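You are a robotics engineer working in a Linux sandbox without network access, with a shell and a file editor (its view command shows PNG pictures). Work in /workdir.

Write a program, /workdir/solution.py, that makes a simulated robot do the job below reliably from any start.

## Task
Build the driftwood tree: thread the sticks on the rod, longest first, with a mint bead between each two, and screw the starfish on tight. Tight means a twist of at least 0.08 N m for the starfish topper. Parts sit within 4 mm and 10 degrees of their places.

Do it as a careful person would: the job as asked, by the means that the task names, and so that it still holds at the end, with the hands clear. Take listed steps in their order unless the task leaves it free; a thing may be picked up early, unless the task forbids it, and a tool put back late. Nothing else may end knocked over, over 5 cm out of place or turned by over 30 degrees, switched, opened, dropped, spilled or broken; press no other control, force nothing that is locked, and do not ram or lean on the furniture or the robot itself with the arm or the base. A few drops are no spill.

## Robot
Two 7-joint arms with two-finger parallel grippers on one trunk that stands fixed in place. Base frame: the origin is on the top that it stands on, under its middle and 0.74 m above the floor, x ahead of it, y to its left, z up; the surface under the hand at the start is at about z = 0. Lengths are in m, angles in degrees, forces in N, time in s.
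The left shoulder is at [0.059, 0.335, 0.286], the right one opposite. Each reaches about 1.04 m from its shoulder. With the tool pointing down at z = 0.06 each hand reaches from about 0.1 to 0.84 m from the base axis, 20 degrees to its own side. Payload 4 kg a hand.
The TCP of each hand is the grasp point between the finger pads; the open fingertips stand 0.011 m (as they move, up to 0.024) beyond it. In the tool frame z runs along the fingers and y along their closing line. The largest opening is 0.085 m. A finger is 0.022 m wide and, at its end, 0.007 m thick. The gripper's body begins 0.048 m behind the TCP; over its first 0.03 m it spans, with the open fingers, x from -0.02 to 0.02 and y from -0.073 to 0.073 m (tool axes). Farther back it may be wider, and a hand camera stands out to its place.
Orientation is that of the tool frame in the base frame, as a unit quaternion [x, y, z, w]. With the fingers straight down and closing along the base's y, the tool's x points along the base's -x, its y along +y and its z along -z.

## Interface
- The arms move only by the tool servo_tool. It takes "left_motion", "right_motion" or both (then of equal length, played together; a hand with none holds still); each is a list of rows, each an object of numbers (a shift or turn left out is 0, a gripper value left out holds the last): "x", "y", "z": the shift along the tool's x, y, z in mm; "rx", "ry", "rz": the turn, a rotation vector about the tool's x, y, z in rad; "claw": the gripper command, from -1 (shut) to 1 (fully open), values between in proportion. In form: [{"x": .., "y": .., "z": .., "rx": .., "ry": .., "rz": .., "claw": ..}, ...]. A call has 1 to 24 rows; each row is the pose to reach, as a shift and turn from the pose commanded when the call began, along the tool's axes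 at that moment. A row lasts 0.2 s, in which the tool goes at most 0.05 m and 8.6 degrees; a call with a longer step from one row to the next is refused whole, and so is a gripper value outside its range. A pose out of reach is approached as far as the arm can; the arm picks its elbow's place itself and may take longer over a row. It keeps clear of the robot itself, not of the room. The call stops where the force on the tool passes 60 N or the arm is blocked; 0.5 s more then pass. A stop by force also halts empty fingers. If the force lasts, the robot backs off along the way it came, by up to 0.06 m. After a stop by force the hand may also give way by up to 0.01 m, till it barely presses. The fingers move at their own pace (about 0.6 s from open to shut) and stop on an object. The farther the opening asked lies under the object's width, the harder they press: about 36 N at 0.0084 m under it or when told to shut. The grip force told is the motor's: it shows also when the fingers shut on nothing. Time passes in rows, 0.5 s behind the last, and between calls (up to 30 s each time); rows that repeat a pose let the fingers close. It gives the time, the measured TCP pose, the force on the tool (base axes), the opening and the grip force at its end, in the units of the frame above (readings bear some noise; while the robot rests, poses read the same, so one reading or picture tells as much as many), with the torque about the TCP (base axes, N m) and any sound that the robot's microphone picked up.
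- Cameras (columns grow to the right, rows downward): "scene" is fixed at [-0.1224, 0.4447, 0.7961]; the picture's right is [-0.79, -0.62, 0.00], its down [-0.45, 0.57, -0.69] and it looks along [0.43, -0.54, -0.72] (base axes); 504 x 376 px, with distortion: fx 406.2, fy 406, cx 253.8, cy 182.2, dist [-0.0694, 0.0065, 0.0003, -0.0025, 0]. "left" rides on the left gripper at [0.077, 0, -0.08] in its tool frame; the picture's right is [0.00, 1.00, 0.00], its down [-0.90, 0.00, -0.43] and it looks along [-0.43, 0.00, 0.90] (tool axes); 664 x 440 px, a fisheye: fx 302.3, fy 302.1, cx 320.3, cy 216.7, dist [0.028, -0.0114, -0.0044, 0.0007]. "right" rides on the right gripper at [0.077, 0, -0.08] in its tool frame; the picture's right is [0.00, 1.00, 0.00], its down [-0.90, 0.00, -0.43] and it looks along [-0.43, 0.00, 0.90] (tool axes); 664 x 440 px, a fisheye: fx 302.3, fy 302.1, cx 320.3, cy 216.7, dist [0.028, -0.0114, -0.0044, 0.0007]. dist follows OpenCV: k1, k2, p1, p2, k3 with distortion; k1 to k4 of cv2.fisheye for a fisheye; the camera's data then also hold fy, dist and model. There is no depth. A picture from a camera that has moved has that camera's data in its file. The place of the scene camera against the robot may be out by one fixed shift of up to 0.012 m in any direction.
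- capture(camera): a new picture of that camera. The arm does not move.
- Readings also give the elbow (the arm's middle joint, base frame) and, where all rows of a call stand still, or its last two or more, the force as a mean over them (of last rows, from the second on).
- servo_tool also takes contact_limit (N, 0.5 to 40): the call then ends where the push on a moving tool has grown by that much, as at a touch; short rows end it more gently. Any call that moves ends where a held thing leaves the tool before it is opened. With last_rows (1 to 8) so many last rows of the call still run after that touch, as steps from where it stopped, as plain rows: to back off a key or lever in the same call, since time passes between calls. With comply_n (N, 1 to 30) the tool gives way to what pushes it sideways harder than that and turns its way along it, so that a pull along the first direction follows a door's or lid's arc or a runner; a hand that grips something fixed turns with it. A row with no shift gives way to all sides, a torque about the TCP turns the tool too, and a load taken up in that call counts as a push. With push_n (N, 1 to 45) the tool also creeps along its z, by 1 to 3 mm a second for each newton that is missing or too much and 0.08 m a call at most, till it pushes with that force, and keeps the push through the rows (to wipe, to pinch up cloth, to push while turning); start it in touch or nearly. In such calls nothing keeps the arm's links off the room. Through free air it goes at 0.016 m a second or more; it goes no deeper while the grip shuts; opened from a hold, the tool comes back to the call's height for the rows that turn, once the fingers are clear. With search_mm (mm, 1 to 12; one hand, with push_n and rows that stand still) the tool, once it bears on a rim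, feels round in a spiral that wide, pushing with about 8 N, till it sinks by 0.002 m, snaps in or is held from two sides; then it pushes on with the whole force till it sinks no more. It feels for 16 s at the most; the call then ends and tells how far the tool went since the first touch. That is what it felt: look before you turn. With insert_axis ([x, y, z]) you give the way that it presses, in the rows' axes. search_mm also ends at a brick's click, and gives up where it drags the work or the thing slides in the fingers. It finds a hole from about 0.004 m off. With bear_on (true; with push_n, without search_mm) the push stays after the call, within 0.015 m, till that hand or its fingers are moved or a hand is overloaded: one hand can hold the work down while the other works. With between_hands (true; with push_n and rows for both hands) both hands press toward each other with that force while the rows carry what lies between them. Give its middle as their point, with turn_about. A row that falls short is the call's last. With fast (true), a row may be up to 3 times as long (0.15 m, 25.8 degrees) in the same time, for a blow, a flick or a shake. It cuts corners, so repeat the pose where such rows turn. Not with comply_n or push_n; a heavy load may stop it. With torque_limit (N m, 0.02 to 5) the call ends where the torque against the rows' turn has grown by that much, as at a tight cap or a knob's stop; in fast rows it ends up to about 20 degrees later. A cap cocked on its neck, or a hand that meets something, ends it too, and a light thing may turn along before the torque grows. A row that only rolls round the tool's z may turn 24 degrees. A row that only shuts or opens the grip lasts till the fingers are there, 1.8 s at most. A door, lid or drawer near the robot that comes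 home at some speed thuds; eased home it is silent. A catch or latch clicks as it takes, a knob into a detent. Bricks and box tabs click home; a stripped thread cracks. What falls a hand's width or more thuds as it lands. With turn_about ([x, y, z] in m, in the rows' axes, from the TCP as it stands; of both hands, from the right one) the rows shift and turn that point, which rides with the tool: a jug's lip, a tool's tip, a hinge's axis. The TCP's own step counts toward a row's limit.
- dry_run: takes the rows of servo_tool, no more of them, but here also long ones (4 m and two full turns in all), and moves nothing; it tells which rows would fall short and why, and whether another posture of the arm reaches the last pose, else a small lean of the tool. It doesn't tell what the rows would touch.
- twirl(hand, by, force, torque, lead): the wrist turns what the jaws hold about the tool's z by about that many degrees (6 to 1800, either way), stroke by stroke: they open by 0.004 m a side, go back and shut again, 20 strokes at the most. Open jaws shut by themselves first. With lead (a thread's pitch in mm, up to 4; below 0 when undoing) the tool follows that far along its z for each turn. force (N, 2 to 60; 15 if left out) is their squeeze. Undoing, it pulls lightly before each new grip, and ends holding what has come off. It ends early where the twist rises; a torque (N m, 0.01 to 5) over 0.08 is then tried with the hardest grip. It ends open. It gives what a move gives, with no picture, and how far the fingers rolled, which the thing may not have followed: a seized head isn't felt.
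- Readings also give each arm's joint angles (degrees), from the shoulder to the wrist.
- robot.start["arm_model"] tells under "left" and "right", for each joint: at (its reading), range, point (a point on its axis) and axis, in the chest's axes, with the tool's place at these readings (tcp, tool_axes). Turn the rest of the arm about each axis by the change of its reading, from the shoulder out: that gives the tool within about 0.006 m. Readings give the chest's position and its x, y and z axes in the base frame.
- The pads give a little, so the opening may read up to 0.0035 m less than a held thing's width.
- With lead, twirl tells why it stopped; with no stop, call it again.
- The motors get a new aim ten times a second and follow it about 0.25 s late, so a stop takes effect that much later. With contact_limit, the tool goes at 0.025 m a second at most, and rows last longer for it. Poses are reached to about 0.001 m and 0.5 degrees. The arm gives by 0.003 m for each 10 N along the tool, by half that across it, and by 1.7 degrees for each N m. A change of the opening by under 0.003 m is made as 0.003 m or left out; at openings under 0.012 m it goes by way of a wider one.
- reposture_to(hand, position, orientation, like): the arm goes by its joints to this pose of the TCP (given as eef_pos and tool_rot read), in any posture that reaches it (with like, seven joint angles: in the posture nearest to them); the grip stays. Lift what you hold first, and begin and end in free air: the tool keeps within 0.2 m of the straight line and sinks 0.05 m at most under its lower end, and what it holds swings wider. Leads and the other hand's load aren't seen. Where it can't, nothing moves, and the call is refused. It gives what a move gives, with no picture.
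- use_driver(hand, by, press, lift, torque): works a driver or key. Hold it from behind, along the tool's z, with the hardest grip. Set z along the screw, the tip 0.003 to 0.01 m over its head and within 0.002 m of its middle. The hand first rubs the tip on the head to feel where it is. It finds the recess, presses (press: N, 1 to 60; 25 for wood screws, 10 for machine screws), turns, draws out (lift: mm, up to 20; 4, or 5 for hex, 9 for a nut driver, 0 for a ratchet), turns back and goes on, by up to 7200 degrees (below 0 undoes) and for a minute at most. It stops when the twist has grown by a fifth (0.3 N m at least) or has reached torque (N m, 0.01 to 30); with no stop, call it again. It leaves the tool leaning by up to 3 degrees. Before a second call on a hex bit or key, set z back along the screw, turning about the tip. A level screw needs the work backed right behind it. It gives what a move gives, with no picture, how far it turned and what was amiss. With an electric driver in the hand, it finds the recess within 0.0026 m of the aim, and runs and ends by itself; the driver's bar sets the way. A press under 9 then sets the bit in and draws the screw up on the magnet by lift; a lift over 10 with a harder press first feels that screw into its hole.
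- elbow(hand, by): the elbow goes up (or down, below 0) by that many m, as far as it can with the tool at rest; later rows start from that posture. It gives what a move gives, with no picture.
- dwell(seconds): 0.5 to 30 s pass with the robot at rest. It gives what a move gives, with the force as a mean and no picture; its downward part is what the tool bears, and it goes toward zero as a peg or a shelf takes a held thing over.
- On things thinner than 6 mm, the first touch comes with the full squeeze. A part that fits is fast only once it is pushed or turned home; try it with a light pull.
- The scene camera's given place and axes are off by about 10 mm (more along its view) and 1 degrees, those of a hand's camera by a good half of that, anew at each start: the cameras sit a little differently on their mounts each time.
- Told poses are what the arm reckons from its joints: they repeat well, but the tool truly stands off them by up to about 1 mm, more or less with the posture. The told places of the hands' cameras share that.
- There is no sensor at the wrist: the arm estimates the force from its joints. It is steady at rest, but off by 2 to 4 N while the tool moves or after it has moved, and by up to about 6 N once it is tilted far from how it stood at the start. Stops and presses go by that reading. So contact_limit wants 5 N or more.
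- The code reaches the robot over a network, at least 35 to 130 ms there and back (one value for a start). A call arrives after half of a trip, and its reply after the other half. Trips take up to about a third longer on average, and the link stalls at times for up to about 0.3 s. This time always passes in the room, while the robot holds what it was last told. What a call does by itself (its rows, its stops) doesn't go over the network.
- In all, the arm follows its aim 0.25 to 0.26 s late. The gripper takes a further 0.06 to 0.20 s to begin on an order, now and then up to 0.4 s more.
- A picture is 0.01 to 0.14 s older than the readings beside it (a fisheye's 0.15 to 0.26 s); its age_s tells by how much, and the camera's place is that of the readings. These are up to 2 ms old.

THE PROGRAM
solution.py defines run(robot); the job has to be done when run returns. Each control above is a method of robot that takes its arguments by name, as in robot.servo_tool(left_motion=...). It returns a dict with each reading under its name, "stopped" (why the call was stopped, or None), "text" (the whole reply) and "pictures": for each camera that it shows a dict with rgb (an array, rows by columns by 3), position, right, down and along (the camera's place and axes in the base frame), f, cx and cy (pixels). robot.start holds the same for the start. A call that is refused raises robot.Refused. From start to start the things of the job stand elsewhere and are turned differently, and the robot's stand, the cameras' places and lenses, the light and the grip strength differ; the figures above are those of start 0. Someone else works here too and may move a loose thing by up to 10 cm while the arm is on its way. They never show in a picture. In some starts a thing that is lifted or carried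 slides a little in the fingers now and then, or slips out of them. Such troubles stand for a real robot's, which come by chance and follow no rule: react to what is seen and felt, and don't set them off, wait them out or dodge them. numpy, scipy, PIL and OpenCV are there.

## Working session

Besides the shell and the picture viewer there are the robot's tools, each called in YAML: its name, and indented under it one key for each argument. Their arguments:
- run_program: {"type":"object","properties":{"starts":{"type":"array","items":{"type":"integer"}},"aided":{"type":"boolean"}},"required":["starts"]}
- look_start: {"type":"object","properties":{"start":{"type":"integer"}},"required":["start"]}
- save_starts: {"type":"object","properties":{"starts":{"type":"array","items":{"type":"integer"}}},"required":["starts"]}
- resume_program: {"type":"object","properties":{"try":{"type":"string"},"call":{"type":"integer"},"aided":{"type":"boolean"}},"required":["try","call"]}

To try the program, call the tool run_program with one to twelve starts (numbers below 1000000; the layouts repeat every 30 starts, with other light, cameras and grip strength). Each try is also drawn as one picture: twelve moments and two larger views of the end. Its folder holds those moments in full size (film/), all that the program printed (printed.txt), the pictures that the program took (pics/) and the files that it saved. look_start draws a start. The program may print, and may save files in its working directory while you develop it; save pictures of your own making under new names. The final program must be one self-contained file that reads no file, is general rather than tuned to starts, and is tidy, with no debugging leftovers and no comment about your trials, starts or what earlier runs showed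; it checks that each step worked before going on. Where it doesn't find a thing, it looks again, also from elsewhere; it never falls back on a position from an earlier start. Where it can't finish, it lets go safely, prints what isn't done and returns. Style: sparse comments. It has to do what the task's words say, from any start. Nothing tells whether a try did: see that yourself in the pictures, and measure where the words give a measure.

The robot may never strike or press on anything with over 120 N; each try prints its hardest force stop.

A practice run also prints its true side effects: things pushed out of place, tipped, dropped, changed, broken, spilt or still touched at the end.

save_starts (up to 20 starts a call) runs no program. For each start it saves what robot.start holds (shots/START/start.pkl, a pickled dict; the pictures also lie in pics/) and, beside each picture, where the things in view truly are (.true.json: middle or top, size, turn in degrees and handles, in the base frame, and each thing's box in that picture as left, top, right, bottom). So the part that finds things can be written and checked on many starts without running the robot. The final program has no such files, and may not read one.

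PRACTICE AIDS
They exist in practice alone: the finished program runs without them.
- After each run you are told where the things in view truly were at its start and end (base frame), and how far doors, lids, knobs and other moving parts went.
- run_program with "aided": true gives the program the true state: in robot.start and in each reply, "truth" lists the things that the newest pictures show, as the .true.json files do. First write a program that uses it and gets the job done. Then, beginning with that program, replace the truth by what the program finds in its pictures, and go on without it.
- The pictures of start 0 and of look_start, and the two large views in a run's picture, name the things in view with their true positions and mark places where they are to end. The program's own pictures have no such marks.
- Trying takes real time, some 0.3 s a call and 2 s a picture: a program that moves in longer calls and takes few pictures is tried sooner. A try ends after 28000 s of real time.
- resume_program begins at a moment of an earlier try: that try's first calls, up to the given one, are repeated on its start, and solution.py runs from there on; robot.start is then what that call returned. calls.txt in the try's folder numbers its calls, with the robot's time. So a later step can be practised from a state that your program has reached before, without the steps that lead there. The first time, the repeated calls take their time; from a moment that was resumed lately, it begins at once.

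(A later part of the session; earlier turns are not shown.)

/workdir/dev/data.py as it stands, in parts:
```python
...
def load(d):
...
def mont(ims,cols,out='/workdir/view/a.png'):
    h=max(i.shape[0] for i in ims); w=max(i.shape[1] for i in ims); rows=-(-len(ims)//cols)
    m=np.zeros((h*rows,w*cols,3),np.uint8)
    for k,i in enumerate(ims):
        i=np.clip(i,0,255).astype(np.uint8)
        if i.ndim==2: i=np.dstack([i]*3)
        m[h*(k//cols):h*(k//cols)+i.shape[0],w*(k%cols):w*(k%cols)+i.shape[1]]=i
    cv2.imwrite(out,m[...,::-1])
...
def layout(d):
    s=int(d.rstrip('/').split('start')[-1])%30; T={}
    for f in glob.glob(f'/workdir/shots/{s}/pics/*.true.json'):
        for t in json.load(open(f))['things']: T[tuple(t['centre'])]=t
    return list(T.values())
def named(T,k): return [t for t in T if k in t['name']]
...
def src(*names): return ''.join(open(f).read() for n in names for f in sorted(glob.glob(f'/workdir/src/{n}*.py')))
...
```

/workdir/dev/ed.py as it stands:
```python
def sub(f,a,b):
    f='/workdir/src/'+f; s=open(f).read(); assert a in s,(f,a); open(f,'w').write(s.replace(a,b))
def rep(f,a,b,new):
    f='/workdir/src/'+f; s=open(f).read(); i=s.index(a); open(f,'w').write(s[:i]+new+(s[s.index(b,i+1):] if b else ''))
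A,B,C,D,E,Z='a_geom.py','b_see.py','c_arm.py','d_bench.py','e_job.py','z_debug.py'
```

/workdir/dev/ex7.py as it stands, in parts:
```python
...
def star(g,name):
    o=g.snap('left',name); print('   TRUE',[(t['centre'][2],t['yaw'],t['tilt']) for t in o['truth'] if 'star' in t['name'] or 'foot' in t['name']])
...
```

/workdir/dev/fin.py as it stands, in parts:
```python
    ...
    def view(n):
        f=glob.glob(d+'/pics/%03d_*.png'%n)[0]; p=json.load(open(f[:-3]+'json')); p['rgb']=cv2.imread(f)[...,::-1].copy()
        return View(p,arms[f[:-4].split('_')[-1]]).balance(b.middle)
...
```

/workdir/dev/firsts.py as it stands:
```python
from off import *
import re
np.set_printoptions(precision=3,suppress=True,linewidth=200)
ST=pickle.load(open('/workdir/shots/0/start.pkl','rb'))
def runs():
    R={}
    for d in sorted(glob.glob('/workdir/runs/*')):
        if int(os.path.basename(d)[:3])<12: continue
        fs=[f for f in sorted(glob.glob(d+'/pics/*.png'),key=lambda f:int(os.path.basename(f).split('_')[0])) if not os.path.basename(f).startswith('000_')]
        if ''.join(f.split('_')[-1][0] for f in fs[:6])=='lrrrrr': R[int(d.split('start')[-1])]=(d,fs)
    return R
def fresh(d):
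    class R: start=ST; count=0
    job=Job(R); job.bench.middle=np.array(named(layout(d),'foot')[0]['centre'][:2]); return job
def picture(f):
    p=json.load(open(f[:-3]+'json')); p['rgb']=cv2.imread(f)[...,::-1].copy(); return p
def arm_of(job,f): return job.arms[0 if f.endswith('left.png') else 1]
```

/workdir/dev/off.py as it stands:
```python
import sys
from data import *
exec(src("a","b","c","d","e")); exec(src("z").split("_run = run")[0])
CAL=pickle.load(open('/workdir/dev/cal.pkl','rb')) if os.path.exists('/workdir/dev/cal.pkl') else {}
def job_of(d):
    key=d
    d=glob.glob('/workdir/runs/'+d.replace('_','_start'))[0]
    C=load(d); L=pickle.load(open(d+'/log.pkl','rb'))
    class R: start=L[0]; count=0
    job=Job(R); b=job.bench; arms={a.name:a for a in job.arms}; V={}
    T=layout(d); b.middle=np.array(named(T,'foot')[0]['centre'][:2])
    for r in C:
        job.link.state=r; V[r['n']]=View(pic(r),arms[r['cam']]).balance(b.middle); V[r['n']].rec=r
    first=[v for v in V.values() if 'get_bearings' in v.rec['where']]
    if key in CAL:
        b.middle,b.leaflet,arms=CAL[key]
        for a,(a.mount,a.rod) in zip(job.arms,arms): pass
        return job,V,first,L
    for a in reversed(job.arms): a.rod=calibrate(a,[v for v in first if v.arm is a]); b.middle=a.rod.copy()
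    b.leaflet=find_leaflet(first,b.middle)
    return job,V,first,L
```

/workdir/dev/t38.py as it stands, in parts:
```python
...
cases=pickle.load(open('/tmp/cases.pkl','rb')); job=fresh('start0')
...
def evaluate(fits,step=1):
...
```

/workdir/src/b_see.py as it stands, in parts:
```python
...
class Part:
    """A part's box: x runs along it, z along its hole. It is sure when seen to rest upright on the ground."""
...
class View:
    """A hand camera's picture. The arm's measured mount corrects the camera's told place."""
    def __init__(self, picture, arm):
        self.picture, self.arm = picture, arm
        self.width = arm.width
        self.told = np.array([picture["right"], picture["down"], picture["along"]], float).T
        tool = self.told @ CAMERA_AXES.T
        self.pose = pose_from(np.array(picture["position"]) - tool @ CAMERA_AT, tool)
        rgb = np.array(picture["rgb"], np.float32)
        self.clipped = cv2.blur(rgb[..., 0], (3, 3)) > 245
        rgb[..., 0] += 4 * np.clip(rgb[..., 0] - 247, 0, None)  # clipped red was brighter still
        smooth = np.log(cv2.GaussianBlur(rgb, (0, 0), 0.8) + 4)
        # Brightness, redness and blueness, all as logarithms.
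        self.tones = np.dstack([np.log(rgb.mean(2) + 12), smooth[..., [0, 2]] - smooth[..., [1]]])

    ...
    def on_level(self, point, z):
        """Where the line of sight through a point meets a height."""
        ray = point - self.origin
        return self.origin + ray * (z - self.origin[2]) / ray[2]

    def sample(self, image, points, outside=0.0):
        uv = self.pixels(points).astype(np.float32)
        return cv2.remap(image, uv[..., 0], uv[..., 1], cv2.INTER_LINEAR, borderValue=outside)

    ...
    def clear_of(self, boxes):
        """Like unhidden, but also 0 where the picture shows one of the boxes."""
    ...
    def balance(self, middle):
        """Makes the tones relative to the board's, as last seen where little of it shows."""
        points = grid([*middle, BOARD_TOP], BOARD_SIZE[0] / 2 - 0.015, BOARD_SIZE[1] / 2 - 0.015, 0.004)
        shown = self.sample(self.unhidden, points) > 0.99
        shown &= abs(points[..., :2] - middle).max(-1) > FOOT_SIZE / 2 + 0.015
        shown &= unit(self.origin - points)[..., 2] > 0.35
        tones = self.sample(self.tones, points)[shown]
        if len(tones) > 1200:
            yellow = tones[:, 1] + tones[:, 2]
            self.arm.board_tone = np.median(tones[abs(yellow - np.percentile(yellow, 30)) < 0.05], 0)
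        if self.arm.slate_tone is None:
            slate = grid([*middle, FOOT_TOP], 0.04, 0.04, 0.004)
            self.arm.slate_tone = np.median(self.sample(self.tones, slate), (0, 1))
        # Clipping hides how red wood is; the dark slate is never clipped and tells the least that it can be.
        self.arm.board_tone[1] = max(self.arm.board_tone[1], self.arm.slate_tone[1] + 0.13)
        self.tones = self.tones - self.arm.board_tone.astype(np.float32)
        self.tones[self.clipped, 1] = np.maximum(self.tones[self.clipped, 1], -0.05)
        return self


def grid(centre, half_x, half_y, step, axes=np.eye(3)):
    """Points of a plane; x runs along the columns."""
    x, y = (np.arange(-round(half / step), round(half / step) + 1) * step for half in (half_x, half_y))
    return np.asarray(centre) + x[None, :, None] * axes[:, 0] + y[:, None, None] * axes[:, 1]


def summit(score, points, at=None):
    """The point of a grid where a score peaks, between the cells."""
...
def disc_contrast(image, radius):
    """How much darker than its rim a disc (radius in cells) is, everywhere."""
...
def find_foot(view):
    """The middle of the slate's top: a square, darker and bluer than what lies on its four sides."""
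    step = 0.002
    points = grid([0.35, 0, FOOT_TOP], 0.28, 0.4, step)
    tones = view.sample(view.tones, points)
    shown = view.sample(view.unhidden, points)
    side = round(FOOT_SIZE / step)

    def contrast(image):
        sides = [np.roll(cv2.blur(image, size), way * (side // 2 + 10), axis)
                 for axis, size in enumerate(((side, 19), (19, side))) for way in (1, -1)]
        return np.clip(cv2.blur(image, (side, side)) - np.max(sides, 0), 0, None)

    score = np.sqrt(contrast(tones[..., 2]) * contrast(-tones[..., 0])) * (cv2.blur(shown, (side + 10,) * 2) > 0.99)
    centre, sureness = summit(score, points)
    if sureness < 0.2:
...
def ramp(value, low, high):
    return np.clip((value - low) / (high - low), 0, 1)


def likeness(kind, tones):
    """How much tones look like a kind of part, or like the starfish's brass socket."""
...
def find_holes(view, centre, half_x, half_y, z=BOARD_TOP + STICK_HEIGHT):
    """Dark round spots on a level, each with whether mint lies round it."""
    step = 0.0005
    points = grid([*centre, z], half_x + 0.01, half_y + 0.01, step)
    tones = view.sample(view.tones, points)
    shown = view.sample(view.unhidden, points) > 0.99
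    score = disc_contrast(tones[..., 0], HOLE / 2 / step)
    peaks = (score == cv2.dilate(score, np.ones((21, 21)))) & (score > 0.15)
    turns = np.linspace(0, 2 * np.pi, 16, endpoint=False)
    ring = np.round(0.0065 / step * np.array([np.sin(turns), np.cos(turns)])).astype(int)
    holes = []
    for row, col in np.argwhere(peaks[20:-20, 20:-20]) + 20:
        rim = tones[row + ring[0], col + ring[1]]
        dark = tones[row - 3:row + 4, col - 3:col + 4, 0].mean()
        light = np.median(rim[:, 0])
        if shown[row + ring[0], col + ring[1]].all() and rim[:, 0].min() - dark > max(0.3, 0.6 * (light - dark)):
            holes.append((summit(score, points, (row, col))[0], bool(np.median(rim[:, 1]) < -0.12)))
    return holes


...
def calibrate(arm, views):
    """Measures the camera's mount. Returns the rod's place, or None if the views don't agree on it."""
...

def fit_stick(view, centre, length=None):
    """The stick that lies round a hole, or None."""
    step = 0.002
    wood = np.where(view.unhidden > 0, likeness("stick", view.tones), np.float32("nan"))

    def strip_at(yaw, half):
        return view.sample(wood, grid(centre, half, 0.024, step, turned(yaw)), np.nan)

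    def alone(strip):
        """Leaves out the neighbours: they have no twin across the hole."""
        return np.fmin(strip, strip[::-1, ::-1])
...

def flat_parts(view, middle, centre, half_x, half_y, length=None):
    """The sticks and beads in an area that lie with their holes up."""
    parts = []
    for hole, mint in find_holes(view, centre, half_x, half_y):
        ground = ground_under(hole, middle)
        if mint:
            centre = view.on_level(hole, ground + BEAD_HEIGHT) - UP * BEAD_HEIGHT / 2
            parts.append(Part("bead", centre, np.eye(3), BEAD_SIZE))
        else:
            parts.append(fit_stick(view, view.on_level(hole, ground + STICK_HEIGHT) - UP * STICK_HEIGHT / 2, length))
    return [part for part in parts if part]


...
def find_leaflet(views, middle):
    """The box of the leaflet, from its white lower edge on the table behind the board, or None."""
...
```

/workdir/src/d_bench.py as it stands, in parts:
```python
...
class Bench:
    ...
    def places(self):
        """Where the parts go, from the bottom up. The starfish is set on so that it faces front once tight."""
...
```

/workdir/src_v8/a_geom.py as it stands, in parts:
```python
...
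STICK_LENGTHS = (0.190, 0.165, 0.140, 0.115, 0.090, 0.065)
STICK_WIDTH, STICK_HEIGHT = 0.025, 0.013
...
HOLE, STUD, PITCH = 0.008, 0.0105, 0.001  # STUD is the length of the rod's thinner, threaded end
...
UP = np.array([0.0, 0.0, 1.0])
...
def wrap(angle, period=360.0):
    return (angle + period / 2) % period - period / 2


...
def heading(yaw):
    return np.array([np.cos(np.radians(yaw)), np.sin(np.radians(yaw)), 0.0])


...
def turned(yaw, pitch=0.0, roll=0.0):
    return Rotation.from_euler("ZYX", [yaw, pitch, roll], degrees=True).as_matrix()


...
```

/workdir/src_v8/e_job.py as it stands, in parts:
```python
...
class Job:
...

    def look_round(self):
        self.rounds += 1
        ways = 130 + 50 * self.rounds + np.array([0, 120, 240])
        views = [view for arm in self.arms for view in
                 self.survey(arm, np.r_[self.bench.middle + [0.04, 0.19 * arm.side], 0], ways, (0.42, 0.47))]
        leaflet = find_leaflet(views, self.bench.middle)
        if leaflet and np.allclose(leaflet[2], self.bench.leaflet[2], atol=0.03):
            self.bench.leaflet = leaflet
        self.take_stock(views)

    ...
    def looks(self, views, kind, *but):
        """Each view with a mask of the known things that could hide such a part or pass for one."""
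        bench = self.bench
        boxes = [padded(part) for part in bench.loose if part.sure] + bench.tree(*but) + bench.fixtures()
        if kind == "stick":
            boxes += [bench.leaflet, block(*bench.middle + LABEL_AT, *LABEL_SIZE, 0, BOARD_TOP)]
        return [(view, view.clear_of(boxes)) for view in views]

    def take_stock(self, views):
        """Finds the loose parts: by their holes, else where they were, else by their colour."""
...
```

```bash
cd /workdir/dev; cat > t39.py <<'E'
from t38 import *
P=functools.partial
def rim2(view,centre,length=None,lo=.02,hi=.06,k=15,base=.3,half=.5,rel=0):
    along=abs(np.arange(-105,106))/1000
    def rim_at(yaw):
        points=grid(centre,.105,.024,.001,turned(yaw))
        light=cv2.blur(view.sample(view.tones,points)[...,0],(3,1))
        return np.where(view.sample(view.unhidden,points)>.99,ramp(cv2.morphologyEx(light,cv2.MORPH_BLACKHAT,np.ones((k,k))),lo,hi),np.nan)[9:-9]
    size=length or STICK_LENGTHS[-1]
    rims={a:rim_at(a) for a in range(0,180,2)}
    for _ in range(2):
        yaw=max(rims,key=lambda a:np.nansum(rims[a][np.r_[:6,-6:0]][:,along<size/2]-base))
        profile=rims[yaw].max(0); profile=profile-(half+rel*np.nanmean(profile[(along<.03)&(along>.008)]))
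        size=length or max(STICK_LENGTHS,key=lambda s:np.nansum(profile[along<s/2+.002]))
    return Part('stick',centre,turned(yaw),(size,0,0),sure=profile[along<size/2+.006].mean()>0)
r=evaluate({'rim2':rim2,'k9':P(rim2,k=9),'k11':P(rim2,k=11),'half.7':P(rim2,half=.7),'rel':P(rim2,half=0,rel=.7),'rel hi.12':P(rim2,hi=.12,half=0,rel=.5),'rel hi.12 k11':P(rim2,hi=.12,half=0,rel=.5,k=11),'rel hi.2':P(rim2,hi=.2,half=0,rel=.45),'rel lo0':P(rim2,lo=0,hi=.12,half=0,rel=.6)})['rel hi.12']
print(r[(r[:,0]>.3)&((r[:,2]>0)|(r[:,3]>3))])
E
timeout 550 python3 t39.py
```

```text
/workdir/dev/t39.py:13: RuntimeWarning: Mean of empty slice
  profile=rims[yaw].max(0); profile=profile-(half+rel*np.nanmean(profile[(along<.03)&(along>.008)]))
```

```bash
cd /workdir/dev; cat > t39.py <<'E'
from t38 import *
import t38,warnings
warnings.simplefilter('ignore')
t38.cases[:]=[c for c in cases if c[6]>.3]
P=functools.partial
def rim2(view,centre,length=None,lo=.02,hi=.06,k=15,base=.3,half=.5,rel=0):
    along=abs(np.arange(-105,106))/1000
    points=grid(centre,.11,.11,.001)
    light=cv2.GaussianBlur(view.sample(view.tones,points)[...,0],(0,0),.7)
    rim=np.where(view.sample(view.unhidden,points)>.99,ramp(cv2.morphologyEx(light,cv2.MORPH_BLACKHAT,np.ones((k,k))),lo,hi),np.nan).astype(np.float32)
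    def rim_at(yaw):
        M=cv2.getRotationMatrix2D((110,110),yaw,1); M[:,2]-=(5,95)
        return cv2.warpAffine(rim,M,(211,31))
    size=length or STICK_LENGTHS[-1]
    rims={a:rim_at(a) for a in range(0,180,2)}
    for _ in range(2):
        yaw=max(rims,key=lambda a:np.nansum(rims[a][np.r_[:6,-6:0]][:,along<size/2]-base))
        profile=rims[yaw].max(0); profile=profile-(half+rel*np.nanmean(profile[(along<.03)&(along>.008)]))
        size=length or max(STICK_LENGTHS,key=lambda s:np.nansum(profile[along<s/2+.002]))
    return Part('stick',centre,turned(yaw),(size,0,0),sure=profile[along<size/2+.006].mean()>0)
r=evaluate({'rim2':rim2,'k9':P(rim2,k=9),'k11':P(rim2,k=11),'half.7':P(rim2,half=.7),'rel':P(rim2,half=0,rel=.7),'rel hi.12':P(rim2,hi=.12,half=0,rel=.5),'rel hi.12 k11':P(rim2,hi=.12,half=0,rel=.5,k=11),'rel hi.2':P(rim2,hi=.2,half=0,rel=.45),'rel lo0':P(rim2,lo=0,hi=.12,half=0,rel=.6)})['rel hi.12']
print(r[(r[:,0]>.3)&((r[:,2]>0)|(r[:,3]>3))])
E
OMP_NUM_THREADS=1 OPENBLAS_NUM_THREADS=1 timeout 400 python3 t39.py | sed 's/n0 none0 len0 yaw>3:0 >6:0 | //g'
```

```text
rim2: n27 none7 len18 yaw>3:0 >6:0 | n50 none18 len16 yaw>3:0 >6:0 | n80 none21 len21 yaw>3:0 >6:0 | 
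k9: n27 none7 len8 yaw>3:0 >6:0 | n50 none17 len11 yaw>3:0 >6:0 | n80 none19 len6 yaw>3:0 >6:0 | 
k11: n27 none7 len15 yaw>3:0 >6:0 | n50 none17 len13 yaw>3:0 >6:0 | n80 none21 len7 yaw>3:0 >6:0 | 
half.7: n27 none7 len8 yaw>3:0 >6:0 | n50 none17 len12 yaw>3:0 >6:0 | n80 none23 len21 yaw>3:0 >6:0 | 
rel: n27 none7 len8 yaw>3:0 >6:0 | n50 none17 len12 yaw>3:0 >6:0 | n80 none20 len16 yaw>3:0 >6:0 | 
rel hi.12: n27 none7 len5 yaw>3:0 >6:0 | n50 none17 len9 yaw>3:0 >6:0 | n80 none21 len11 yaw>3:2 >6:1 | 
rel hi.12 k11: n27 none7 len1 yaw>3:0 >6:0 | n50 none17 len1 yaw>3:0 >6:0 | n80 none21 len3 yaw>3:2 >6:0 | 
rel hi.2: n27 none7 len3 yaw>3:0 >6:0 | n50 none17 len2 yaw>3:0 >6:0 | n80 none21 len16 yaw>3:5 >6:1 | 
rel lo0: n27 none7 len5 yaw>3:0 >6:0 | n50 none17 len6 yaw>3:0 >6:0 | n80 none21 len11 yaw>3:1 >6:0 | 
[[   0.422    0.       1.       1.     149.       8.       0.14     0.165]
 [   0.309    0.       1.       1.     149.       8.       0.065    0.09 ]
 [   0.322    0.       1.       1.     149.       9.       0.14     0.165]
 [   0.963    0.       1.       5.    1079.       3.       0.065    0.09 ]
 [   0.953    0.       1.       3.    1079.       5.       0.065    0.09 ]
 [   0.925    0.       1.       3.    1079.       6.       0.065    0.09 ]
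 [   0.952    0.       1.       7.    1079.       7.       0.065    0.09 ]
 [   0.96     0.       1.       3.    1079.       9.       0.065    0.09 ]
 [   0.941    0.       1.       3.    1079.      10.       0.065    0.09 ]
 [   0.867    0.       1.       1.    1079.      11.       0.14     0.165]
 [   0.805    0.       1.       1.    1114.       6.       0.065    0.09 ]
 [   0.606    0.       1.       1.    1114.       7.       0.065    0.09 ]
 [   0.783    0.       1.       1.    1114.       8.       0.14     0.165]
 [   0.862    0.       1.       1.    1114.       9.       0.14     0.165]
 [   0.563    0.       1.       1.    1114.       9.       0.115    0.14 ]
 [   0.785    0.       1.       1.    1114.       9.       0.065    0.09 ]
 [   0.742    0.       1.       1.    1114.      12.       0.14     0.165]
 [   0.569    0.       1.       1.    1114.      12.       0.065    0.09 ]
 [   0.732    0.       1.       1.    1114.      15.       0.065    0.09 ]
 [   0.674    0.       1.       1.    1114.      20.       0.065    0.09 ]
 [   0.571    0.       1.       1.    1114.      22.       0.14     0.165]
 [   0.578    0.       1.       1.    1114.      27.       0.14     0.165]
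 [   0.437    0.       1.       1.    1114.      27.       0.065    0.09 ]
 [   0.555    0.       1.       1.    1114.      43.       0.065    0.09 ]
 [   0.423    0.       1.       3.       7.       0.       0.065    0.09 ]]
```

```bash
cd /workdir; rm -rf src_v9; cp -r src src_v9; cd dev; cat > /tmp/e.py <<'E'
from ed import *
sub(B,'''        self.clipped = cv2.blur(rgb[..., 0], (3, 3)) > 245
''','''        clipped = cv2.blur(rgb, (3, 3)) > 245
        self.red_clipped, self.glare = clipped[..., 0], np.float32(clipped[..., 1])
''')
sub(B,'''        self.tones[self.clipped, 1] = np.maximum(self.tones[self.clipped, 1], -0.05)
''','''        self.tones[self.red_clipped, 1] = np.maximum(self.tones[self.red_clipped, 1], -0.05)
''')
sub(B,'''    tones = view.sample(view.tones, points)
    shown = view.sample(view.unhidden, points)
    side =''','''    tones = view.sample(view.tones, points)
    tones[..., 2] -= 0.2 * view.sample(view.glare, points)  # glare bleaches the board
    shown = view.sample(view.unhidden, points)
    side =''')
sub(B,'''def fit_stick(view, centre, length=None):
    """The stick that lies round a hole, or None."""
''','''def stick_by_colour(view, centre, length=None):
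    """The stick that lies round a hole, or None."""
''')
sub(B,'''def flat_parts(''','''def stick_by_rim(view, centre, length=None):
    """The stick round a hole where glare has left only its dark rim, or None."""
    points = grid(centre, 0.11, 0.11, 0.001)
    light = cv2.GaussianBlur(view.sample(view.tones, points)[..., 0], (0, 0), 0.7)
    rim = ramp(cv2.morphologyEx(light, cv2.MORPH_BLACKHAT, np.ones((11, 11))), 0.02, 0.12)
    rim[view.sample(view.unhidden, points) < 0.99] = np.nan
    strips = {yaw: cv2.warpAffine(rim, cv2.getRotationMatrix2D((110, 110), yaw, 1), rim.shape)[95:126]
              for yaw in range(180)}
    along, size = abs(np.arange(-110, 111)) / 1000, length or STICK_LENGTHS[-1]
    for _ in range(2):
        yaw = max(strips, key=lambda a: np.nansum(strips[a][np.r_[:6, -6:0]][:, along < size / 2] - 0.3))
        profile = strips[yaw].max(0)
        profile -= np.nan_to_num(profile[(along > 0.008) & (along < 0.03)]).mean() / 2
        size = length or max(STICK_LENGTHS, key=lambda size: np.nansum(profile[along < size / 2 + 0.005]))
    if (profile[along < size / 2] <= 0).mean() > 0.35:
        return None
    whole = np.isfinite(profile[along < size / 2 + 0.008]).all()
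    return Part("stick", centre, turned(yaw), (size, STICK_WIDTH, STICK_HEIGHT), sure=whole)


def flat_parts(''')
sub(B,'''            parts.append(fit_stick(view, view.on_level(hole, ground + STICK_HEIGHT) - UP * STICK_HEIGHT / 2, length))
''','''            centre = view.on_level(hole, ground + STICK_HEIGHT) - UP * STICK_HEIGHT / 2
            glaring = view.sample(view.glare, grid(centre, 0.04, 0.04, 0.004)).mean() > 0.2
            parts.append((stick_by_rim if glaring else stick_by_colour)(view, centre, length))
''')
sub(E,'''        return [(view, view.clear_of(boxes)) for view in views]
''','''        return [(view, view.clear_of(boxes) * (1 - view.glare * (kind == "stick"))) for view in views]
''')
E
PYTHONPATH=. python3 /tmp/e.py; cat > t39.py <<'E'
from t38 import *
r=evaluate({'colour':stick_by_colour,'rim':stick_by_rim})['rim']
print(r[((r[:,2]>0)|(r[:,3]>3))])
E
OMP_NUM_THREADS=1 OPENBLAS_NUM_THREADS=1 timeout 400 python3 t39.py
```

```text
colour: n87 none22 len6 yaw>3:1 >6:0 | n34 none11 len4 yaw>3:0 >6:0 | n27 none8 len2 yaw>3:0 >6:0 | n50 none37 len2 yaw>3:0 >6:0 | n80 none67 len2 yaw>3:0 >6:0 | 
rim: n87 none26 len5 yaw>3:0 >6:0 | n34 none11 len0 yaw>3:0 >6:0 | n27 none7 len0 yaw>3:0 >6:0 | n50 none17 len0 yaw>3:0 >6:0 | n80 none23 len3 yaw>3:3 >6:0 | 
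[[   0.044    0.       1.       0.     122.       5.       0.14     0.19 ]
 [   0.057    0.       1.       3.     125.       6.       0.065    0.09 ]
 [   0.071    0.       1.       1.     149.       7.       0.065    0.09 ]
 [   0.069    0.       1.       0.     306.       6.       0.065    0.09 ]
 [   0.108    0.       1.       1.     308.       8.       0.14     0.19 ]
 [   0.963    0.       0.       4.    1079.       3.       0.065    0.065]
 [   0.952    0.       0.       5.    1079.       7.       0.065    0.065]
 [   0.957    0.       0.       4.    1079.      13.       0.065    0.065]
 [   0.788    0.       1.       1.    1114.       0.       0.14     0.115]
 [   0.811    0.       1.       1.    1114.      33.       0.14     0.115]
 [   0.823    0.       1.       1.    1114.      44.       0.14     0.115]]
```

```bash
cd /workdir; sed -i 's/0.004)).mean() > 0.2$/0.004)).mean() > 0.15/' src/b_see.py; grep -n "glaring =" src/b_see.py; ./mk.sh; cd dev; cat > t40.py <<'E'
from firsts import *
import io,contextlib
for i,(s,(d,fs)) in enumerate(sorted(runs().items(),reverse=True)):
    if i%2!=int(sys.argv[1]) or not fs[6].endswith('left.png'): continue
    job=fresh(d); b=job.bench; m=b.middle.copy(); T=layout(d)
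    with contextlib.redirect_stdout(io.StringIO()):
        V=[View(picture(f),arm_of(job,f)) for f in fs[:10]]
        feet=[f for f in map(find_foot,V[:2]) if f is not None]; b.middle=np.mean(feet,0)[:2]; e0=np.linalg.norm(b.middle-m)
        V=[v.balance(b.middle) for v in V]
        for a in reversed(job.arms): a.rod=calibrate(a,[v for v in V if v.arm is a]); b.middle=a.rod.copy()
        b.leaflet=find_leaflet(V,b.middle); job.take_stock(V)
    bad=[]
    for t in T:
        k=[k for k in ('stick','bead','starfish') if k in t['name']]
        if not k: continue
        ok=[p for p in b.loose if p.kind==k[0] and np.linalg.norm(p.centre-t['centre'])<.005 and (p.kind!='stick' or abs(p.size[0]-max(t['size']))<.005 and abs(wrap(p.yaw-t['yaw'],180))<5)]
        if not ok: bad.append('MISS '+k[0]+str(max(t['size'])))
        elif not ok[0].sure and t['tilt']<5: bad.append('unsure '+k[0])
    print(s,len(feet),round(e0*1000),'rod',[round(1000*np.linalg.norm(a.rod-m),1).item() for a in job.arms],bad,flush=True)
E
for i in 0 1; do OMP_NUM_THREADS=1 OPENBLAS_NUM_THREADS=1 nohup nice python3 t40.py $i > /tmp/reg$i.txt 2>&1 & done; sleep 45; cat /tmp/reg?.txt
```

```text
409:            glaring = view.sample(view.glare, grid(centre, 0.04, 0.04, 0.004)).mean() > 0.15
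1804 solution.py
1114 2 5 rod [0.8, 0.4] ['MISS stick0.14', 'MISS stick0.115']
1110 2 9 rod [1.2, 0.6] []
1113 2 1 rod [1.1, 2.6] []
1008 2 10 rod [0.5, 0.6] []
```

run_program:
  starts: [1079,1114,1044,1152,7]
  aided: true

```text
start 1079: the program ran to its end; ended at 1311 s after 786 calls; force stops 0; side effects: none; picture: runs/053_start1079/film.png
truly, at the start (base frame, m): driftwood stick middle [0.243, 0.295, 0.019], turned -88.0 degrees; mint barrel bead middle [0.291, -0.092, 0.02], turned 167.0 degrees; driftwood stick middle [0.187, -0.135, 0.019], turned -92.0 degrees; mint barrel bead middle [0.308, -0.16, 0.02], turned -90.0 degrees; driftwood stick middle [0.359, 0.285, 0.019], turned -93.0 degrees; mint barrel bead middle [0.308, -0.215, 0.02], turned -90.0 degrees; driftwood stick middle [0.183, 0.28, 0.019], turned -87.0 degrees; mint barrel bead middle [0.363, -0.13, 0.02], turned -90.0 degrees; driftwood stick middle [0.248, -0.155, 0.019], turned -86.0 degrees; mint barrel bead middle [0.363, -0.19, 0.02], turned -90.0 degrees; driftwood stick middle [0.301, 0.23, 0.019], turned -93.0 degrees; starfish topper middle [0.392, -0.049, 0.044], turned -104.0 degrees; driftwood tree leaflet middle [0.528, 0.08, 0.133], turned -90.0 degrees; slate tree foot middle [0.268, 0.08, 0.115], turned -90.0 degrees; driftwood project board middle [0.268, 0.08, 0.011], turned -90.0 degrees
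truly, at the end (base frame, m): driftwood stick middle [0.267, 0.08, 0.059], turned -84.0 degrees; driftwood stick middle [0.266, 0.081, 0.088], turned -118.0 degrees; mint barrel bead middle [0.308, -0.16, 0.02], turned -90.0 degrees; driftwood stick middle [0.359, 0.285, 0.019], turned -93.0 degrees; mint barrel bead middle [0.308, -0.215, 0.02], turned -90.0 degrees; driftwood stick middle [0.183, 0.28, 0.019], turned -87.0 degrees; mint barrel bead middle [0.363, -0.13, 0.02], turned -90.0 degrees; driftwood stick middle [0.248, -0.155, 0.019], turned -86.0 degrees; mint barrel bead middle [0.363, -0.19, 0.02], turned -90.0 degrees; driftwood stick middle [0.301, 0.23, 0.019], turned -93.0 degrees; starfish topper middle [0.392, -0.049, 0.044], turned -104.0 degrees
  #781 TROUBLE the next bead is not in view
Not done: 8 of 11 sticks and beads, and the starfish, because the next bead is not in view.

start 1114: the program ran to its end; ended at 1138 s after 559 calls; force stops 0; side effects: none; picture: runs/053_start1114/film.png
truly, at the start (base frame, m): driftwood stick middle [0.243, 0.245, 0.019], turned -88.0 degrees; mint barrel bead middle [0.308, -0.155, 0.02], turned -90.0 degrees; driftwood stick middle [0.187, -0.185, 0.019], turned -92.0 degrees; mint barrel bead middle [0.312, -0.22, 0.02], turned -146.0 degrees; driftwood stick middle [0.359, 0.235, 0.019], turned -93.0 degrees; mint barrel bead middle [0.308, -0.265, 0.02], turned -90.0 degrees; driftwood stick middle [0.183, 0.23, 0.019], turned -87.0 degrees; mint barrel bead middle [0.379, -0.186, 0.02], turned -177.0 degrees; driftwood stick middle [0.248, -0.205, 0.019], turned -86.0 degrees; mint barrel bead middle [0.363, -0.24, 0.02], turned -90.0 degrees; driftwood stick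 middle [0.301, 0.18, 0.019], turned -93.0 degrees; starfish topper middle [0.381, -0.11, 0.044], turned 15.0 degrees; driftwood tree leaflet middle [0.532, 0.046, 0.133], turned -90.0 degrees; slate tree foot middle [0.268, 0.03, 0.115], turned -90.0 degrees; driftwood project board middle [0.268, 0.03, 0.011], turned -90.0 degrees
truly, at the end (base frame, m): driftwood stick middle [0.268, 0.029, 0.059], turned -84.0 degrees; driftwood stick middle [0.268, 0.031, 0.087], turned -115.0 degrees; mint barrel bead middle [0.269, 0.031, 0.189], turned -154.0 degrees; driftwood stick middle [0.268, 0.03, 0.116], turned 109.0 degrees; driftwood stick middle [0.269, 0.03, 0.145], turned -100.0 degrees; driftwood stick middle [0.269, 0.031, 0.174], turned -62.0 degrees; driftwood stick middle [0.269, 0.03, 0.203], turned -98.0 degrees; starfish topper middle [0.268, 0.03, 0.242], turned 94.0 degrees
  #551 stroke last 8.788591233533225 None 0.54 [(0.242, 94.0)]
The tree is built and the starfish is tight.

start 1044: the program ran to its end; ended at 827 s after 403 calls; force stops 0; side effects: none; picture: runs/053_start1044/film.png
truly, at the start (base frame, m): driftwood stick middle [0.293, 0.195, 0.019], turned -88.0 degrees; mint barrel bead middle [0.358, -0.205, 0.02], turned -90.0 degrees; driftwood stick middle [0.237, -0.235, 0.019], turned -92.0 degrees; mint barrel bead middle [0.358, -0.26, 0.02], turned -90.0 degrees; driftwood stick middle [0.409, 0.185, 0.019], turned -93.0 degrees; mint barrel bead middle [0.358, -0.315, 0.02], turned -90.0 degrees; driftwood stick middle [0.233, 0.18, 0.019], turned -87.0 degrees; mint barrel bead middle [0.429, -0.235, 0.02], turned 113.0 degrees; driftwood stick middle [0.298, -0.255, 0.019], turned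 -86.0 degrees; mint barrel bead middle [0.413, -0.29, 0.02], turned -90.0 degrees; driftwood stick middle [0.351, 0.13, 0.019], turned -93.0 degrees; starfish topper middle [0.413, -0.083, 0.044], turned -142.0 degrees; driftwood tree leaflet middle [0.585, -0.037, 0.133], turned -90.0 degrees; slate tree foot middle [0.318, -0.02, 0.115], turned -90.0 degrees; driftwood project board middle [0.318, -0.02, 0.011], turned -90.0 degrees
truly, at the end (base frame, m): driftwood stick middle [0.319, -0.021, 0.059], turned -84.0 degrees; driftwood stick middle [0.318, -0.02, 0.087], turned -115.0 degrees; driftwood stick middle [0.32, -0.02, 0.116], turned -70.0 degrees; mint barrel bead middle [0.319, -0.02, 0.189], turned -91.0 degrees; driftwood stick middle [0.319, -0.02, 0.145], turned -100.0 degrees; driftwood stick middle [0.319, -0.02, 0.174], turned -65.0 degrees; driftwood stick middle [0.318, -0.02, 0.203], turned -97.0 degrees; starfish topper middle [0.319, -0.02, 0.242], turned -85.0 degrees
  #397 stroke last 5.0220447066776615 None 0.66 [(0.242, -85.0)]
The tree is built and the starfish is tight.

start 1152: the program ran to its end; ended at 872 s after 410 calls; force stops 0; side effects: none; picture: runs/053_start1152/film.png
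truly, at the start (base frame, m): driftwood stick middle [0.343, 0.145, 0.019], turned -88.0 degrees; mint barrel bead middle [0.408, -0.255, 0.02], turned -90.0 degrees; driftwood stick middle [0.287, -0.285, 0.019], turned -92.0 degrees; mint barrel bead middle [0.42, -0.317, 0.02], turned 28.0 degrees; driftwood stick middle [0.459, 0.135, 0.019], turned -93.0 degrees; mint barrel bead middle [0.408, -0.365, 0.02], turned -90.0 degrees; driftwood stick middle [0.283, 0.13, 0.019], turned -87.0 degrees; mint barrel bead middle [0.463, -0.28, 0.02], turned -90.0 degrees; driftwood stick middle [0.348, -0.305, 0.019], turned -86.0 degrees; mint barrel bead middle [0.472, -0.334, 0.02], turned -36.0 degrees; driftwood stick middle [0.401, 0.08, 0.019], turned -93.0 degrees; starfish topper middle [0.46, -0.183, 0.044], turned -3.0 degrees; driftwood tree leaflet middle [0.623, -0.033, 0.133], turned -92.0 degrees; slate tree foot middle [0.368, -0.07, 0.115], turned -90.0 degrees; driftwood project board middle [0.368, -0.07, 0.011], turned -90.0 degrees
truly, at the end (base frame, m): driftwood stick middle [0.367, -0.071, 0.059], turned -84.0 degrees; driftwood stick middle [0.367, -0.07, 0.087], turned -115.0 degrees; driftwood stick middle [0.368, -0.07, 0.116], turned -70.0 degrees; driftwood stick middle [0.367, -0.07, 0.145], turned 79.0 degrees; mint barrel bead middle [0.368, -0.071, 0.189], turned -91.0 degrees; driftwood stick middle [0.368, -0.071, 0.174], turned -62.0 degrees; mint barrel bead middle [0.368, -0.071, 0.131], turned -35.0 degrees; driftwood stick middle [0.368, -0.071, 0.203], turned -98.0 degrees; starfish topper middle [0.368, -0.07, 0.242], turned 91.0 degrees
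  #405 stroke 2069 2 [ 368.   -70.7  243.7 -105.5    0.    -0.2] [ 1.2  1.3 -1.2] -0.01 31.1 [(0.242, 91.0)]
The tree is built and the starfish is tight.

start 7: the program ran to its end; ended at 963 s after 483 calls; force stops 0; side effects: none; picture: runs/053_start7/film.png
truly, at the start (base frame, m): driftwood stick middle [0.243, 0.245, 0.019], turned -88.0 degrees; mint barrel bead middle [0.308, -0.155, 0.02], turned -90.0 degrees; driftwood stick middle [0.187, -0.185, 0.019], turned -92.0 degrees; mint barrel bead middle [0.308, -0.21, 0.02], turned -90.0 degrees; driftwood stick middle [0.367, 0.213, 0.019], turned -75.0 degrees; mint barrel bead middle [0.308, -0.265, 0.02], turned -90.0 degrees; driftwood stick middle [0.183, 0.23, 0.019], turned -87.0 degrees; mint barrel bead middle [0.363, -0.18, 0.02], turned -90.0 degrees; driftwood stick middle [0.256, -0.191, 0.019], turned 79.0 degrees; mint barrel bead middle [0.363, -0.24, 0.02], turned -90.0 degrees; driftwood stick middle [0.301, 0.18, 0.019], turned -93.0 degrees; starfish topper middle [0.36, -0.089, 0.044], turned -36.0 degrees; driftwood tree leaflet middle [0.526, 0.044, 0.133], turned -87.0 degrees; slate tree foot middle [0.268, 0.03, 0.115], turned -90.0 degrees; driftwood project board middle [0.268, 0.03, 0.011], turned -90.0 degrees
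truly, at the end (base frame, m): driftwood stick middle [0.268, 0.029, 0.059], turned 98.0 degrees; driftwood stick middle [0.267, 0.03, 0.087], turned -115.0 degrees; driftwood stick middle [0.269, 0.029, 0.116], turned -71.0 degrees; driftwood stick middle [0.269, 0.03, 0.145], turned -101.0 degrees; driftwood stick middle [0.269, 0.029, 0.174], turned 117.0 degrees; driftwood stick middle [0.268, 0.029, 0.203], turned -98.0 degrees; starfish topper middle [0.268, 0.03, 0.242], turned 83.0 degrees
  #475 stroke 2077 2 [ 268.3   30.1  243.8 -112.8    0.3    0.1] [-0.5  0.  -0.7] -0.2 -1.3 [(0.242, 83.0)]
The tree is built and the starfish is tight.
```

```bash
cd /workdir/dev; cat /tmp/reg?.txt | wc -l; grep -v '\[\]$' /tmp/reg?.txt; grep -E "TROUBLE|stock|RESCUE|fit|PLAN" ../runs/053_start1079/out.txt | cut -c1-190 | head -24; echo; grep -E "TROUBLE|RESCUE|TURN|fan" ../runs/053_start{1114,7,1044,1152}/out.txt | cut -c12-130; cat > t41.py <<'E'
from firsts import *
R=runs(); ims=[]
d,fs=R[1079]; job=fresh(d); m=job.bench.middle; T=named(layout(d),'bead')
for k,f in enumerate(fs[:32]):
    v=View(picture(f),arm_of(job,f)).balance(m)
    if v.arm.side>0: continue
    for t in T[:2]:
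        pts=grid(np.array(t['centre'])+UP*.008,.025,.025,.0005)
        if v.sample(v.unhidden,pts).min()<1: continue
        h=find_holes(v,t['centre'][:2],.012,.012)
        im=v.sample(v.picture['rgb'],pts); cv2.putText(im,'%d %s'%(k,h[0][1] if h else '-'),(0,12),0,.4,(255,0,0),1)
        tn=v.sample(v.tones,pts)
        ims+=[im,255*np.dstack([likeness('bead',tn),tn[...,1]<-.12,tn[...,1]<-.12])]
mont(ims,12)
E
timeout 300 python3 t41.py
```

```text
110
/tmp/reg0.txt:1114 2 5 rod [0.8, 0.4] ['MISS stick0.14', 'MISS stick0.115']
/tmp/reg0.txt:305 1 10 rod [1.1, 0.4] ['unsure starfish']
/tmp/reg0.txt:134 2 5 rod [0.6, 1.0] ['MISS starfish0.064']
  fit starfish [ 529.  -489.3   32. ] [47.  0.  0.] True misfit 0.38
  #45 stock bea22(23,-172) bea22(95,-210) bea22(40,-239) bea22(39,-292) bea22(94,-268) sta54(259,-569,T0) sti65(33,150) sti90(-20,-234) sti115(-85,200) sti140(90,204) sti165(-79,-214) sti190
  fit starfish [ 513.5 -452.    61.5] [89. 13. 34.] False misfit 0.50
  #63 RESCUE starfish 0.054 right [180.  -5.   8.] 0.054 tilt (0, 0)
  #68 misfit 0.49 [ 1.8 30.4  0. ]
  #68 TROUBLE the starfish is no longer where it was
  fit starfish [ 483.5 -257.6   32. ] [87.  0.  0.] True misfit 0.56
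  #97 stock bea22(22,-171) bea22(94,-209) bea22(39,-239) bea22(94,-269) bea22(40,-293) sta54(214,-337,T0) sti65(32,149) sti90(-20,-234) sti115(-84,199) sti140(90,205) sti165(-79,-214) sti190
  fit starfish [ 495.6 -239.3   18. ] [ 79. -52.  33.] False misfit 0.51
  #118 RESCUE starfish 0.054 right [-171.   -0.  -15.] 0.035 tilt (0, 0)
  #124 misfit 0.47 [-14.   13.1   0. ]
  #124 TROUBLE the starfish is no longer where it was
  fit starfish [393.1 -47.9  44. ] [74.  0.  0.] True misfit 0.49
  #149 stock bea22(40,-239) bea22(94,-269) bea22(39,-293) bea22(94,-209) bea22(23,-172) sta54(124,-128,T0) sti65(33,150) sti90(-20,-234) sti115(-84,200) sti140(90,205) sti165(-80,-214) sti19
  fit starfish [392.7 -49.5  44. ] [75.  0.  0.] True misfit 0.40
  #171 PLAN 0 stick left [93. 36. 98.] 278.6
  #197 PLAN 1 bead right [135.  36. 135.] 338.4
  #208 TROUBLE the bead is no longer where it was
  fit starfish [ 417.1 -225.5   32. ] [74.  0.  0.] True misfit 0.40
  fit bead [466.  240.1  35.5] [-94.   0. -71.] False misfit 1.15
  #233 stock bea22(94,-208) bea22(23,-171) bea22(39,-238) bea22(40,-292) bea22(196,160,T70) sta54(148,-305,T0) sti65(33,149) sti90(-20,-234) sti115(-84,199) sti140(90,204) sti165(-79,-214)
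  #233 PLAN 1 bead right [120.  36. 120.] 387.6
  #240 TROUBLE the bead is no longer where it was
  fit starfish [ 481.9 -215.2   32. ] [76.  0.  0.] True misfit 0.50

_start1114/out.txt:  #212 RESCUE stick 0.14 right [-86.  -0.   0.] 0.025 tilt (0, 0)
_start1114/out.txt:  #224 TROUBLE the stick is no longer where it was
_start1114/out.txt:  #250 fan [-2, -4] true [-2, -1]
_start1114/out.txt:  #313 TROUBLE the stick is no longer where it was
_start1114/out.txt:  #341 fan [-2, -2, 2] true [-2, -1, -1]
_start1114/out.txt:  #476 fan [0, 0, 2, 2, -2, 0] true [-1, 0, 0, 1, 1, -1]
_start7/out.txt:  #53 TROUBLE the fingers met something beside the stick
_start7/out.txt:  #76 RESCUE stick 0.19 right [-88.  -0.   0.] 0.025 tilt (0, 0)
_start7/out.txt:  #401 fan [0, 0, 2, 0, -2, 2] true [0, 0, -1, 0, 0, -1]
_start1044/out.txt:  #318 fan [0, 0, 2, 2, -2, 2] true [-1, 0, 0, 0, -2, 0]
_start1152/out.txt:  #328 fan [-2, -2, 2, 0, 0, 2] true [-2, -1, 0, -1, 0, 0]
```

View /workdir/view/a.png

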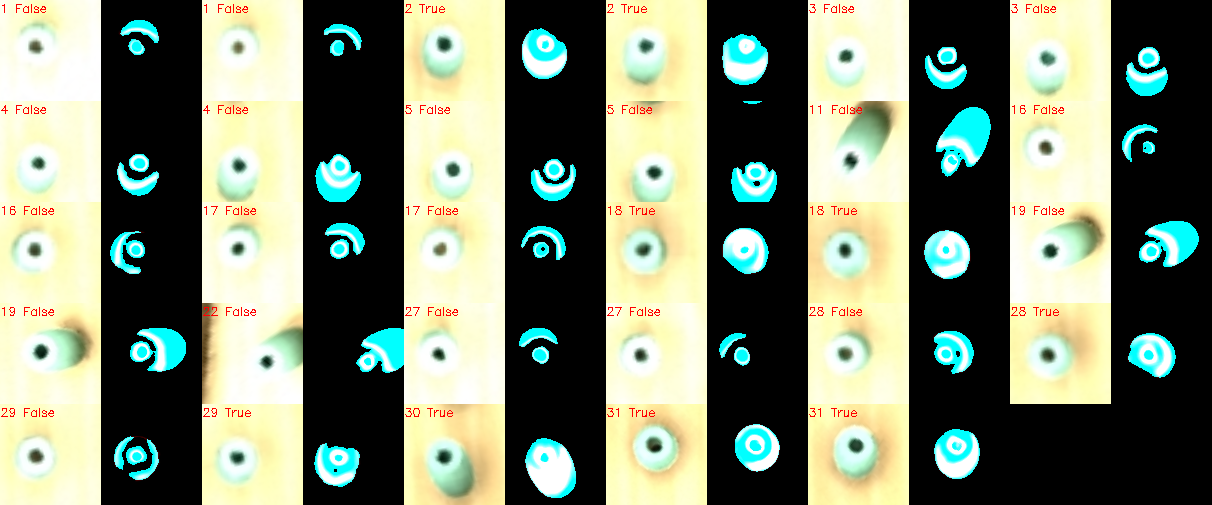

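```bash
cd /workdir/dev; cat ../runs/*start134/printed.txt; python3 - <<'E'
from firsts import *
print(named(layout('start134'),'starfish'))
d,fs=runs()[134]; job=fresh(d); b=job.bench
V=[View(picture(f),arm_of(job,f)).balance(b.middle) for f in fs[:10]]
for a in reversed(job.arms): a.rod=calibrate(a,[v for v in V if v.arm is a]); b.middle=a.rod.copy()
b.leaflet=find_leaflet(V,b.middle); job.take_stock(V); print([(a.board_tone,a.slate_tone) for a in job.arms])
E
```

```text
  #586 stroke 2069 2 [ 368.    29.5  243.3 -114.5   -0.     0.2] [-0.2  0.   0.5] 0.03 13.9 [(0.242, -97.0)]
The tree is built and the starfish is tight.

[{'name': 'starfish topper', 'centre': [0.496, -0.09, 0.044], 'size': [0.054, 0.016, 0.064], 'yaw': 73.0, 'tilt': 0, 'foot_top_z': [0.012, 0.076], 'box': [133, 187, 166, 210]}]
  fit starfish [499.9 -94.6  32. ] [72.  0.  0.] True misfit 0.17
  #0 stock bea22(40,-184) bea22(40,-239) bea22(95,-209) bea22(95,-269) bea22(40,-294) sta54(132,-124) sti65(32,150) sti90(-19,-234) sti115(-84,200) sti140(89,205) sti165(-79,-214) sti190(-24,215)
[(array([ 5.246,  0.161, -0.33 ], dtype=float32), array([ 4.722, -0.003, -0.037], dtype=float32)), (array([ 5.294,  0.134, -0.322], dtype=float32), array([ 4.773, -0.04 , -0.017], dtype=float32))]
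```

```bash
cd /workdir/dev; cat > /tmp/e.py <<'E'
from ed import *
sub(B,'''        # Clipping hides how red wood is; the dark slate is never clipped and tells the least that it can be.
        self.arm.board_tone[1] = max(self.arm.board_tone[1], self.arm.slate_tone[1] + 0.13)
''','''        # Clipping hides how warm the board's colour is. The dark slate is never clipped and sets a bound.
        self.arm.board_tone[1] = max(self.arm.board_tone[1], self.arm.slate_tone[1] + 0.135)
        self.arm.board_tone[2] = min(self.arm.board_tone[2], self.arm.slate_tone[2] - 0.25)
''')
sub(B,'''        clipped = cv2.blur(rgb, (3, 3)) > 245
        self.red_clipped, self.glare = clipped[..., 0], np.float32(clipped[..., 1])
''','''        self.red_clipped, self.glare, _ = cv2.split(np.float32(cv2.blur(rgb, (3, 3)) > 245))
''')
sub(B,'''        self.tones[self.red_clipped, 1] = np.maximum(self.tones[self.red_clipped, 1], -0.05)
''','''        np.maximum(self.tones[..., 1], -0.05, out=self.tones[..., 1], where=self.red_clipped > 0)
''')
sub(B,'''    score = disc_contrast(tones[..., 0], HOLE / 2 / step)
    peaks''','''    red = np.ma.array(tones[..., 1], mask=view.sample(view.red_clipped, points) > 0.5)
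    score = disc_contrast(tones[..., 0], HOLE / 2 / step)
    peaks''')
sub(B,'''            holes.append((summit(score, points, (row, col))[0], bool(np.median(rim[:, 1]) < -0.12)))
''','''            mint = np.ma.median(red[row - 14:row + 15, col - 14:col + 15]) < -0.12
            holes.append((summit(score, points, (row, col))[0], bool(mint)))
''')
E
PYTHONPATH=. python3 /tmp/e.py; cat > t42.py <<'E'
from firsts import *
R=runs(); out={}
for s,(d,fs) in sorted(R.items(),reverse=True)[int(sys.argv[1])::2]:
    job=fresh(d); m=job.bench.middle; T=layout(d)
    for k,f in enumerate(fs[:32 if s in (1079,) else 10]):
        v=View(picture(f),arm_of(job,f)).balance(m)
        for kind in ('bead','stick'):
            for t in named(T,kind):
                h=find_holes(v,t['centre'][:2],.012,.012)
                if not h: continue
                old=np.median(v.sample(v.tones,h[0][0]+.0065*np.array([[heading(a) for a in np.arange(0,360,22.5)]]))[...,1])<-.12
                out.setdefault((kind,s==1079),[]).append((old,h[0][1]))
for k,v in out.items(): print(k,len(v),'mint old/new',np.sum(v,0))
E
for i in 0 1; do OMP_NUM_THREADS=1 OPENBLAS_NUM_THREADS=1 timeout 400 python3 t42.py $i & done; wait
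```

```text
('stick', False) 2499 mint old/new [0 0]
('bead', False) 1802 mint old/new [1802 1802]
('stick', False) 2510 mint old/new [0 5]
('bead', False) 1805 mint old/new [1802 1805]
('bead', True) 105 mint old/new [ 54 102]
('stick', True) 107 mint old/new [0 0]
```

```bash
cd /workdir/dev; cat > t43.py <<'E'
from firsts import *
import off,io,contextlib
R=runs(); G=off.__dict__
code=src("b")
for boost in eval(sys.argv[1]):
    exec(code.replace('+= 4 * np.clip','+= %s * np.clip'%boost),G); row=[]
    for s in (1079,305,1008,131,1114,7,125,102):
        d,fs=R[s]; job=fresh(d); b=job.bench; star=named(layout(d),'starfish')[0]
        with contextlib.redirect_stdout(io.StringIO()):
            mk=lambda f:G['View'](picture(f),arm_of(job,f)).balance(b.middle)
            V=[mk(f) for f in fs[:10]]
            for a in reversed(job.arms): a.rod=G['calibrate'](a,[v for v in V if v.arm is a])
            b.leaflet=G['find_leaflet'](V,b.middle); groups=[V]
            if s==1079:
                C=[c for c in load(d) if 'look_round' in c['where']][:48]; groups+=[[mk(c['file']) for c in C[i:i+6]] for i in range(0,48,6)]
            res=[]
            for g in groups:
                looks=job.looks(g,'starfish'); p=G['spot'](b.places[-1],looks,b.middle,b.leaflet)
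                if p is None: res.append('none')
                elif np.linalg.norm(p.centre-star['centre'])>.04: res.append('WRONG')
                else: p,mis=G['outline'](p,looks,b.middle); res.append('%.2f/%.0f'%(mis,1000*np.linalg.norm(p.centre-star['centre'])))
        row.append('%d: %s'%(s,' '.join(res)))
    print(boost,' | '.join(row),flush=True)
E
for i in "[4,1]" "[2,0]"; do OMP_NUM_THREADS=1 OPENBLAS_NUM_THREADS=1 timeout 570 python3 t43.py $i & done; wait
```

```text
2 1079: 0.50/1 0.65/2 0.65/1 none none none none none none | 305: 0.70/1 | 1008: 0.30/1 | 131: 0.18/1 | 1114: 0.47/1 | 7: 0.28/1 | 125: 0.09/0 | 102: 0.12/1
4 1079: 0.48/1 WRONG 0.58/1 WRONG WRONG WRONG WRONG WRONG WRONG | 305: 0.56/1 | 1008: 0.22/1 | 131: 0.13/1 | 1114: 0.40/1 | 7: 0.21/1 | 125: 0.07/0 | 102: 0.09/1
0 1079: 0.44/1 none none none none none none none none | 305: none | 1008: 0.52/18 | 131: 0.26/1 | 1114: 0.55/1 | 7: 0.46/1 | 125: 0.12/0 | 102: 0.16/1
1 1079: 0.43/1 0.51/2 none none none none none none none | 305: none | 1008: 0.38/10 | 131: 0.22/1 | 1114: 0.51/1 | 7: 0.36/1 | 125: 0.11/0 | 102: 0.14/1
```

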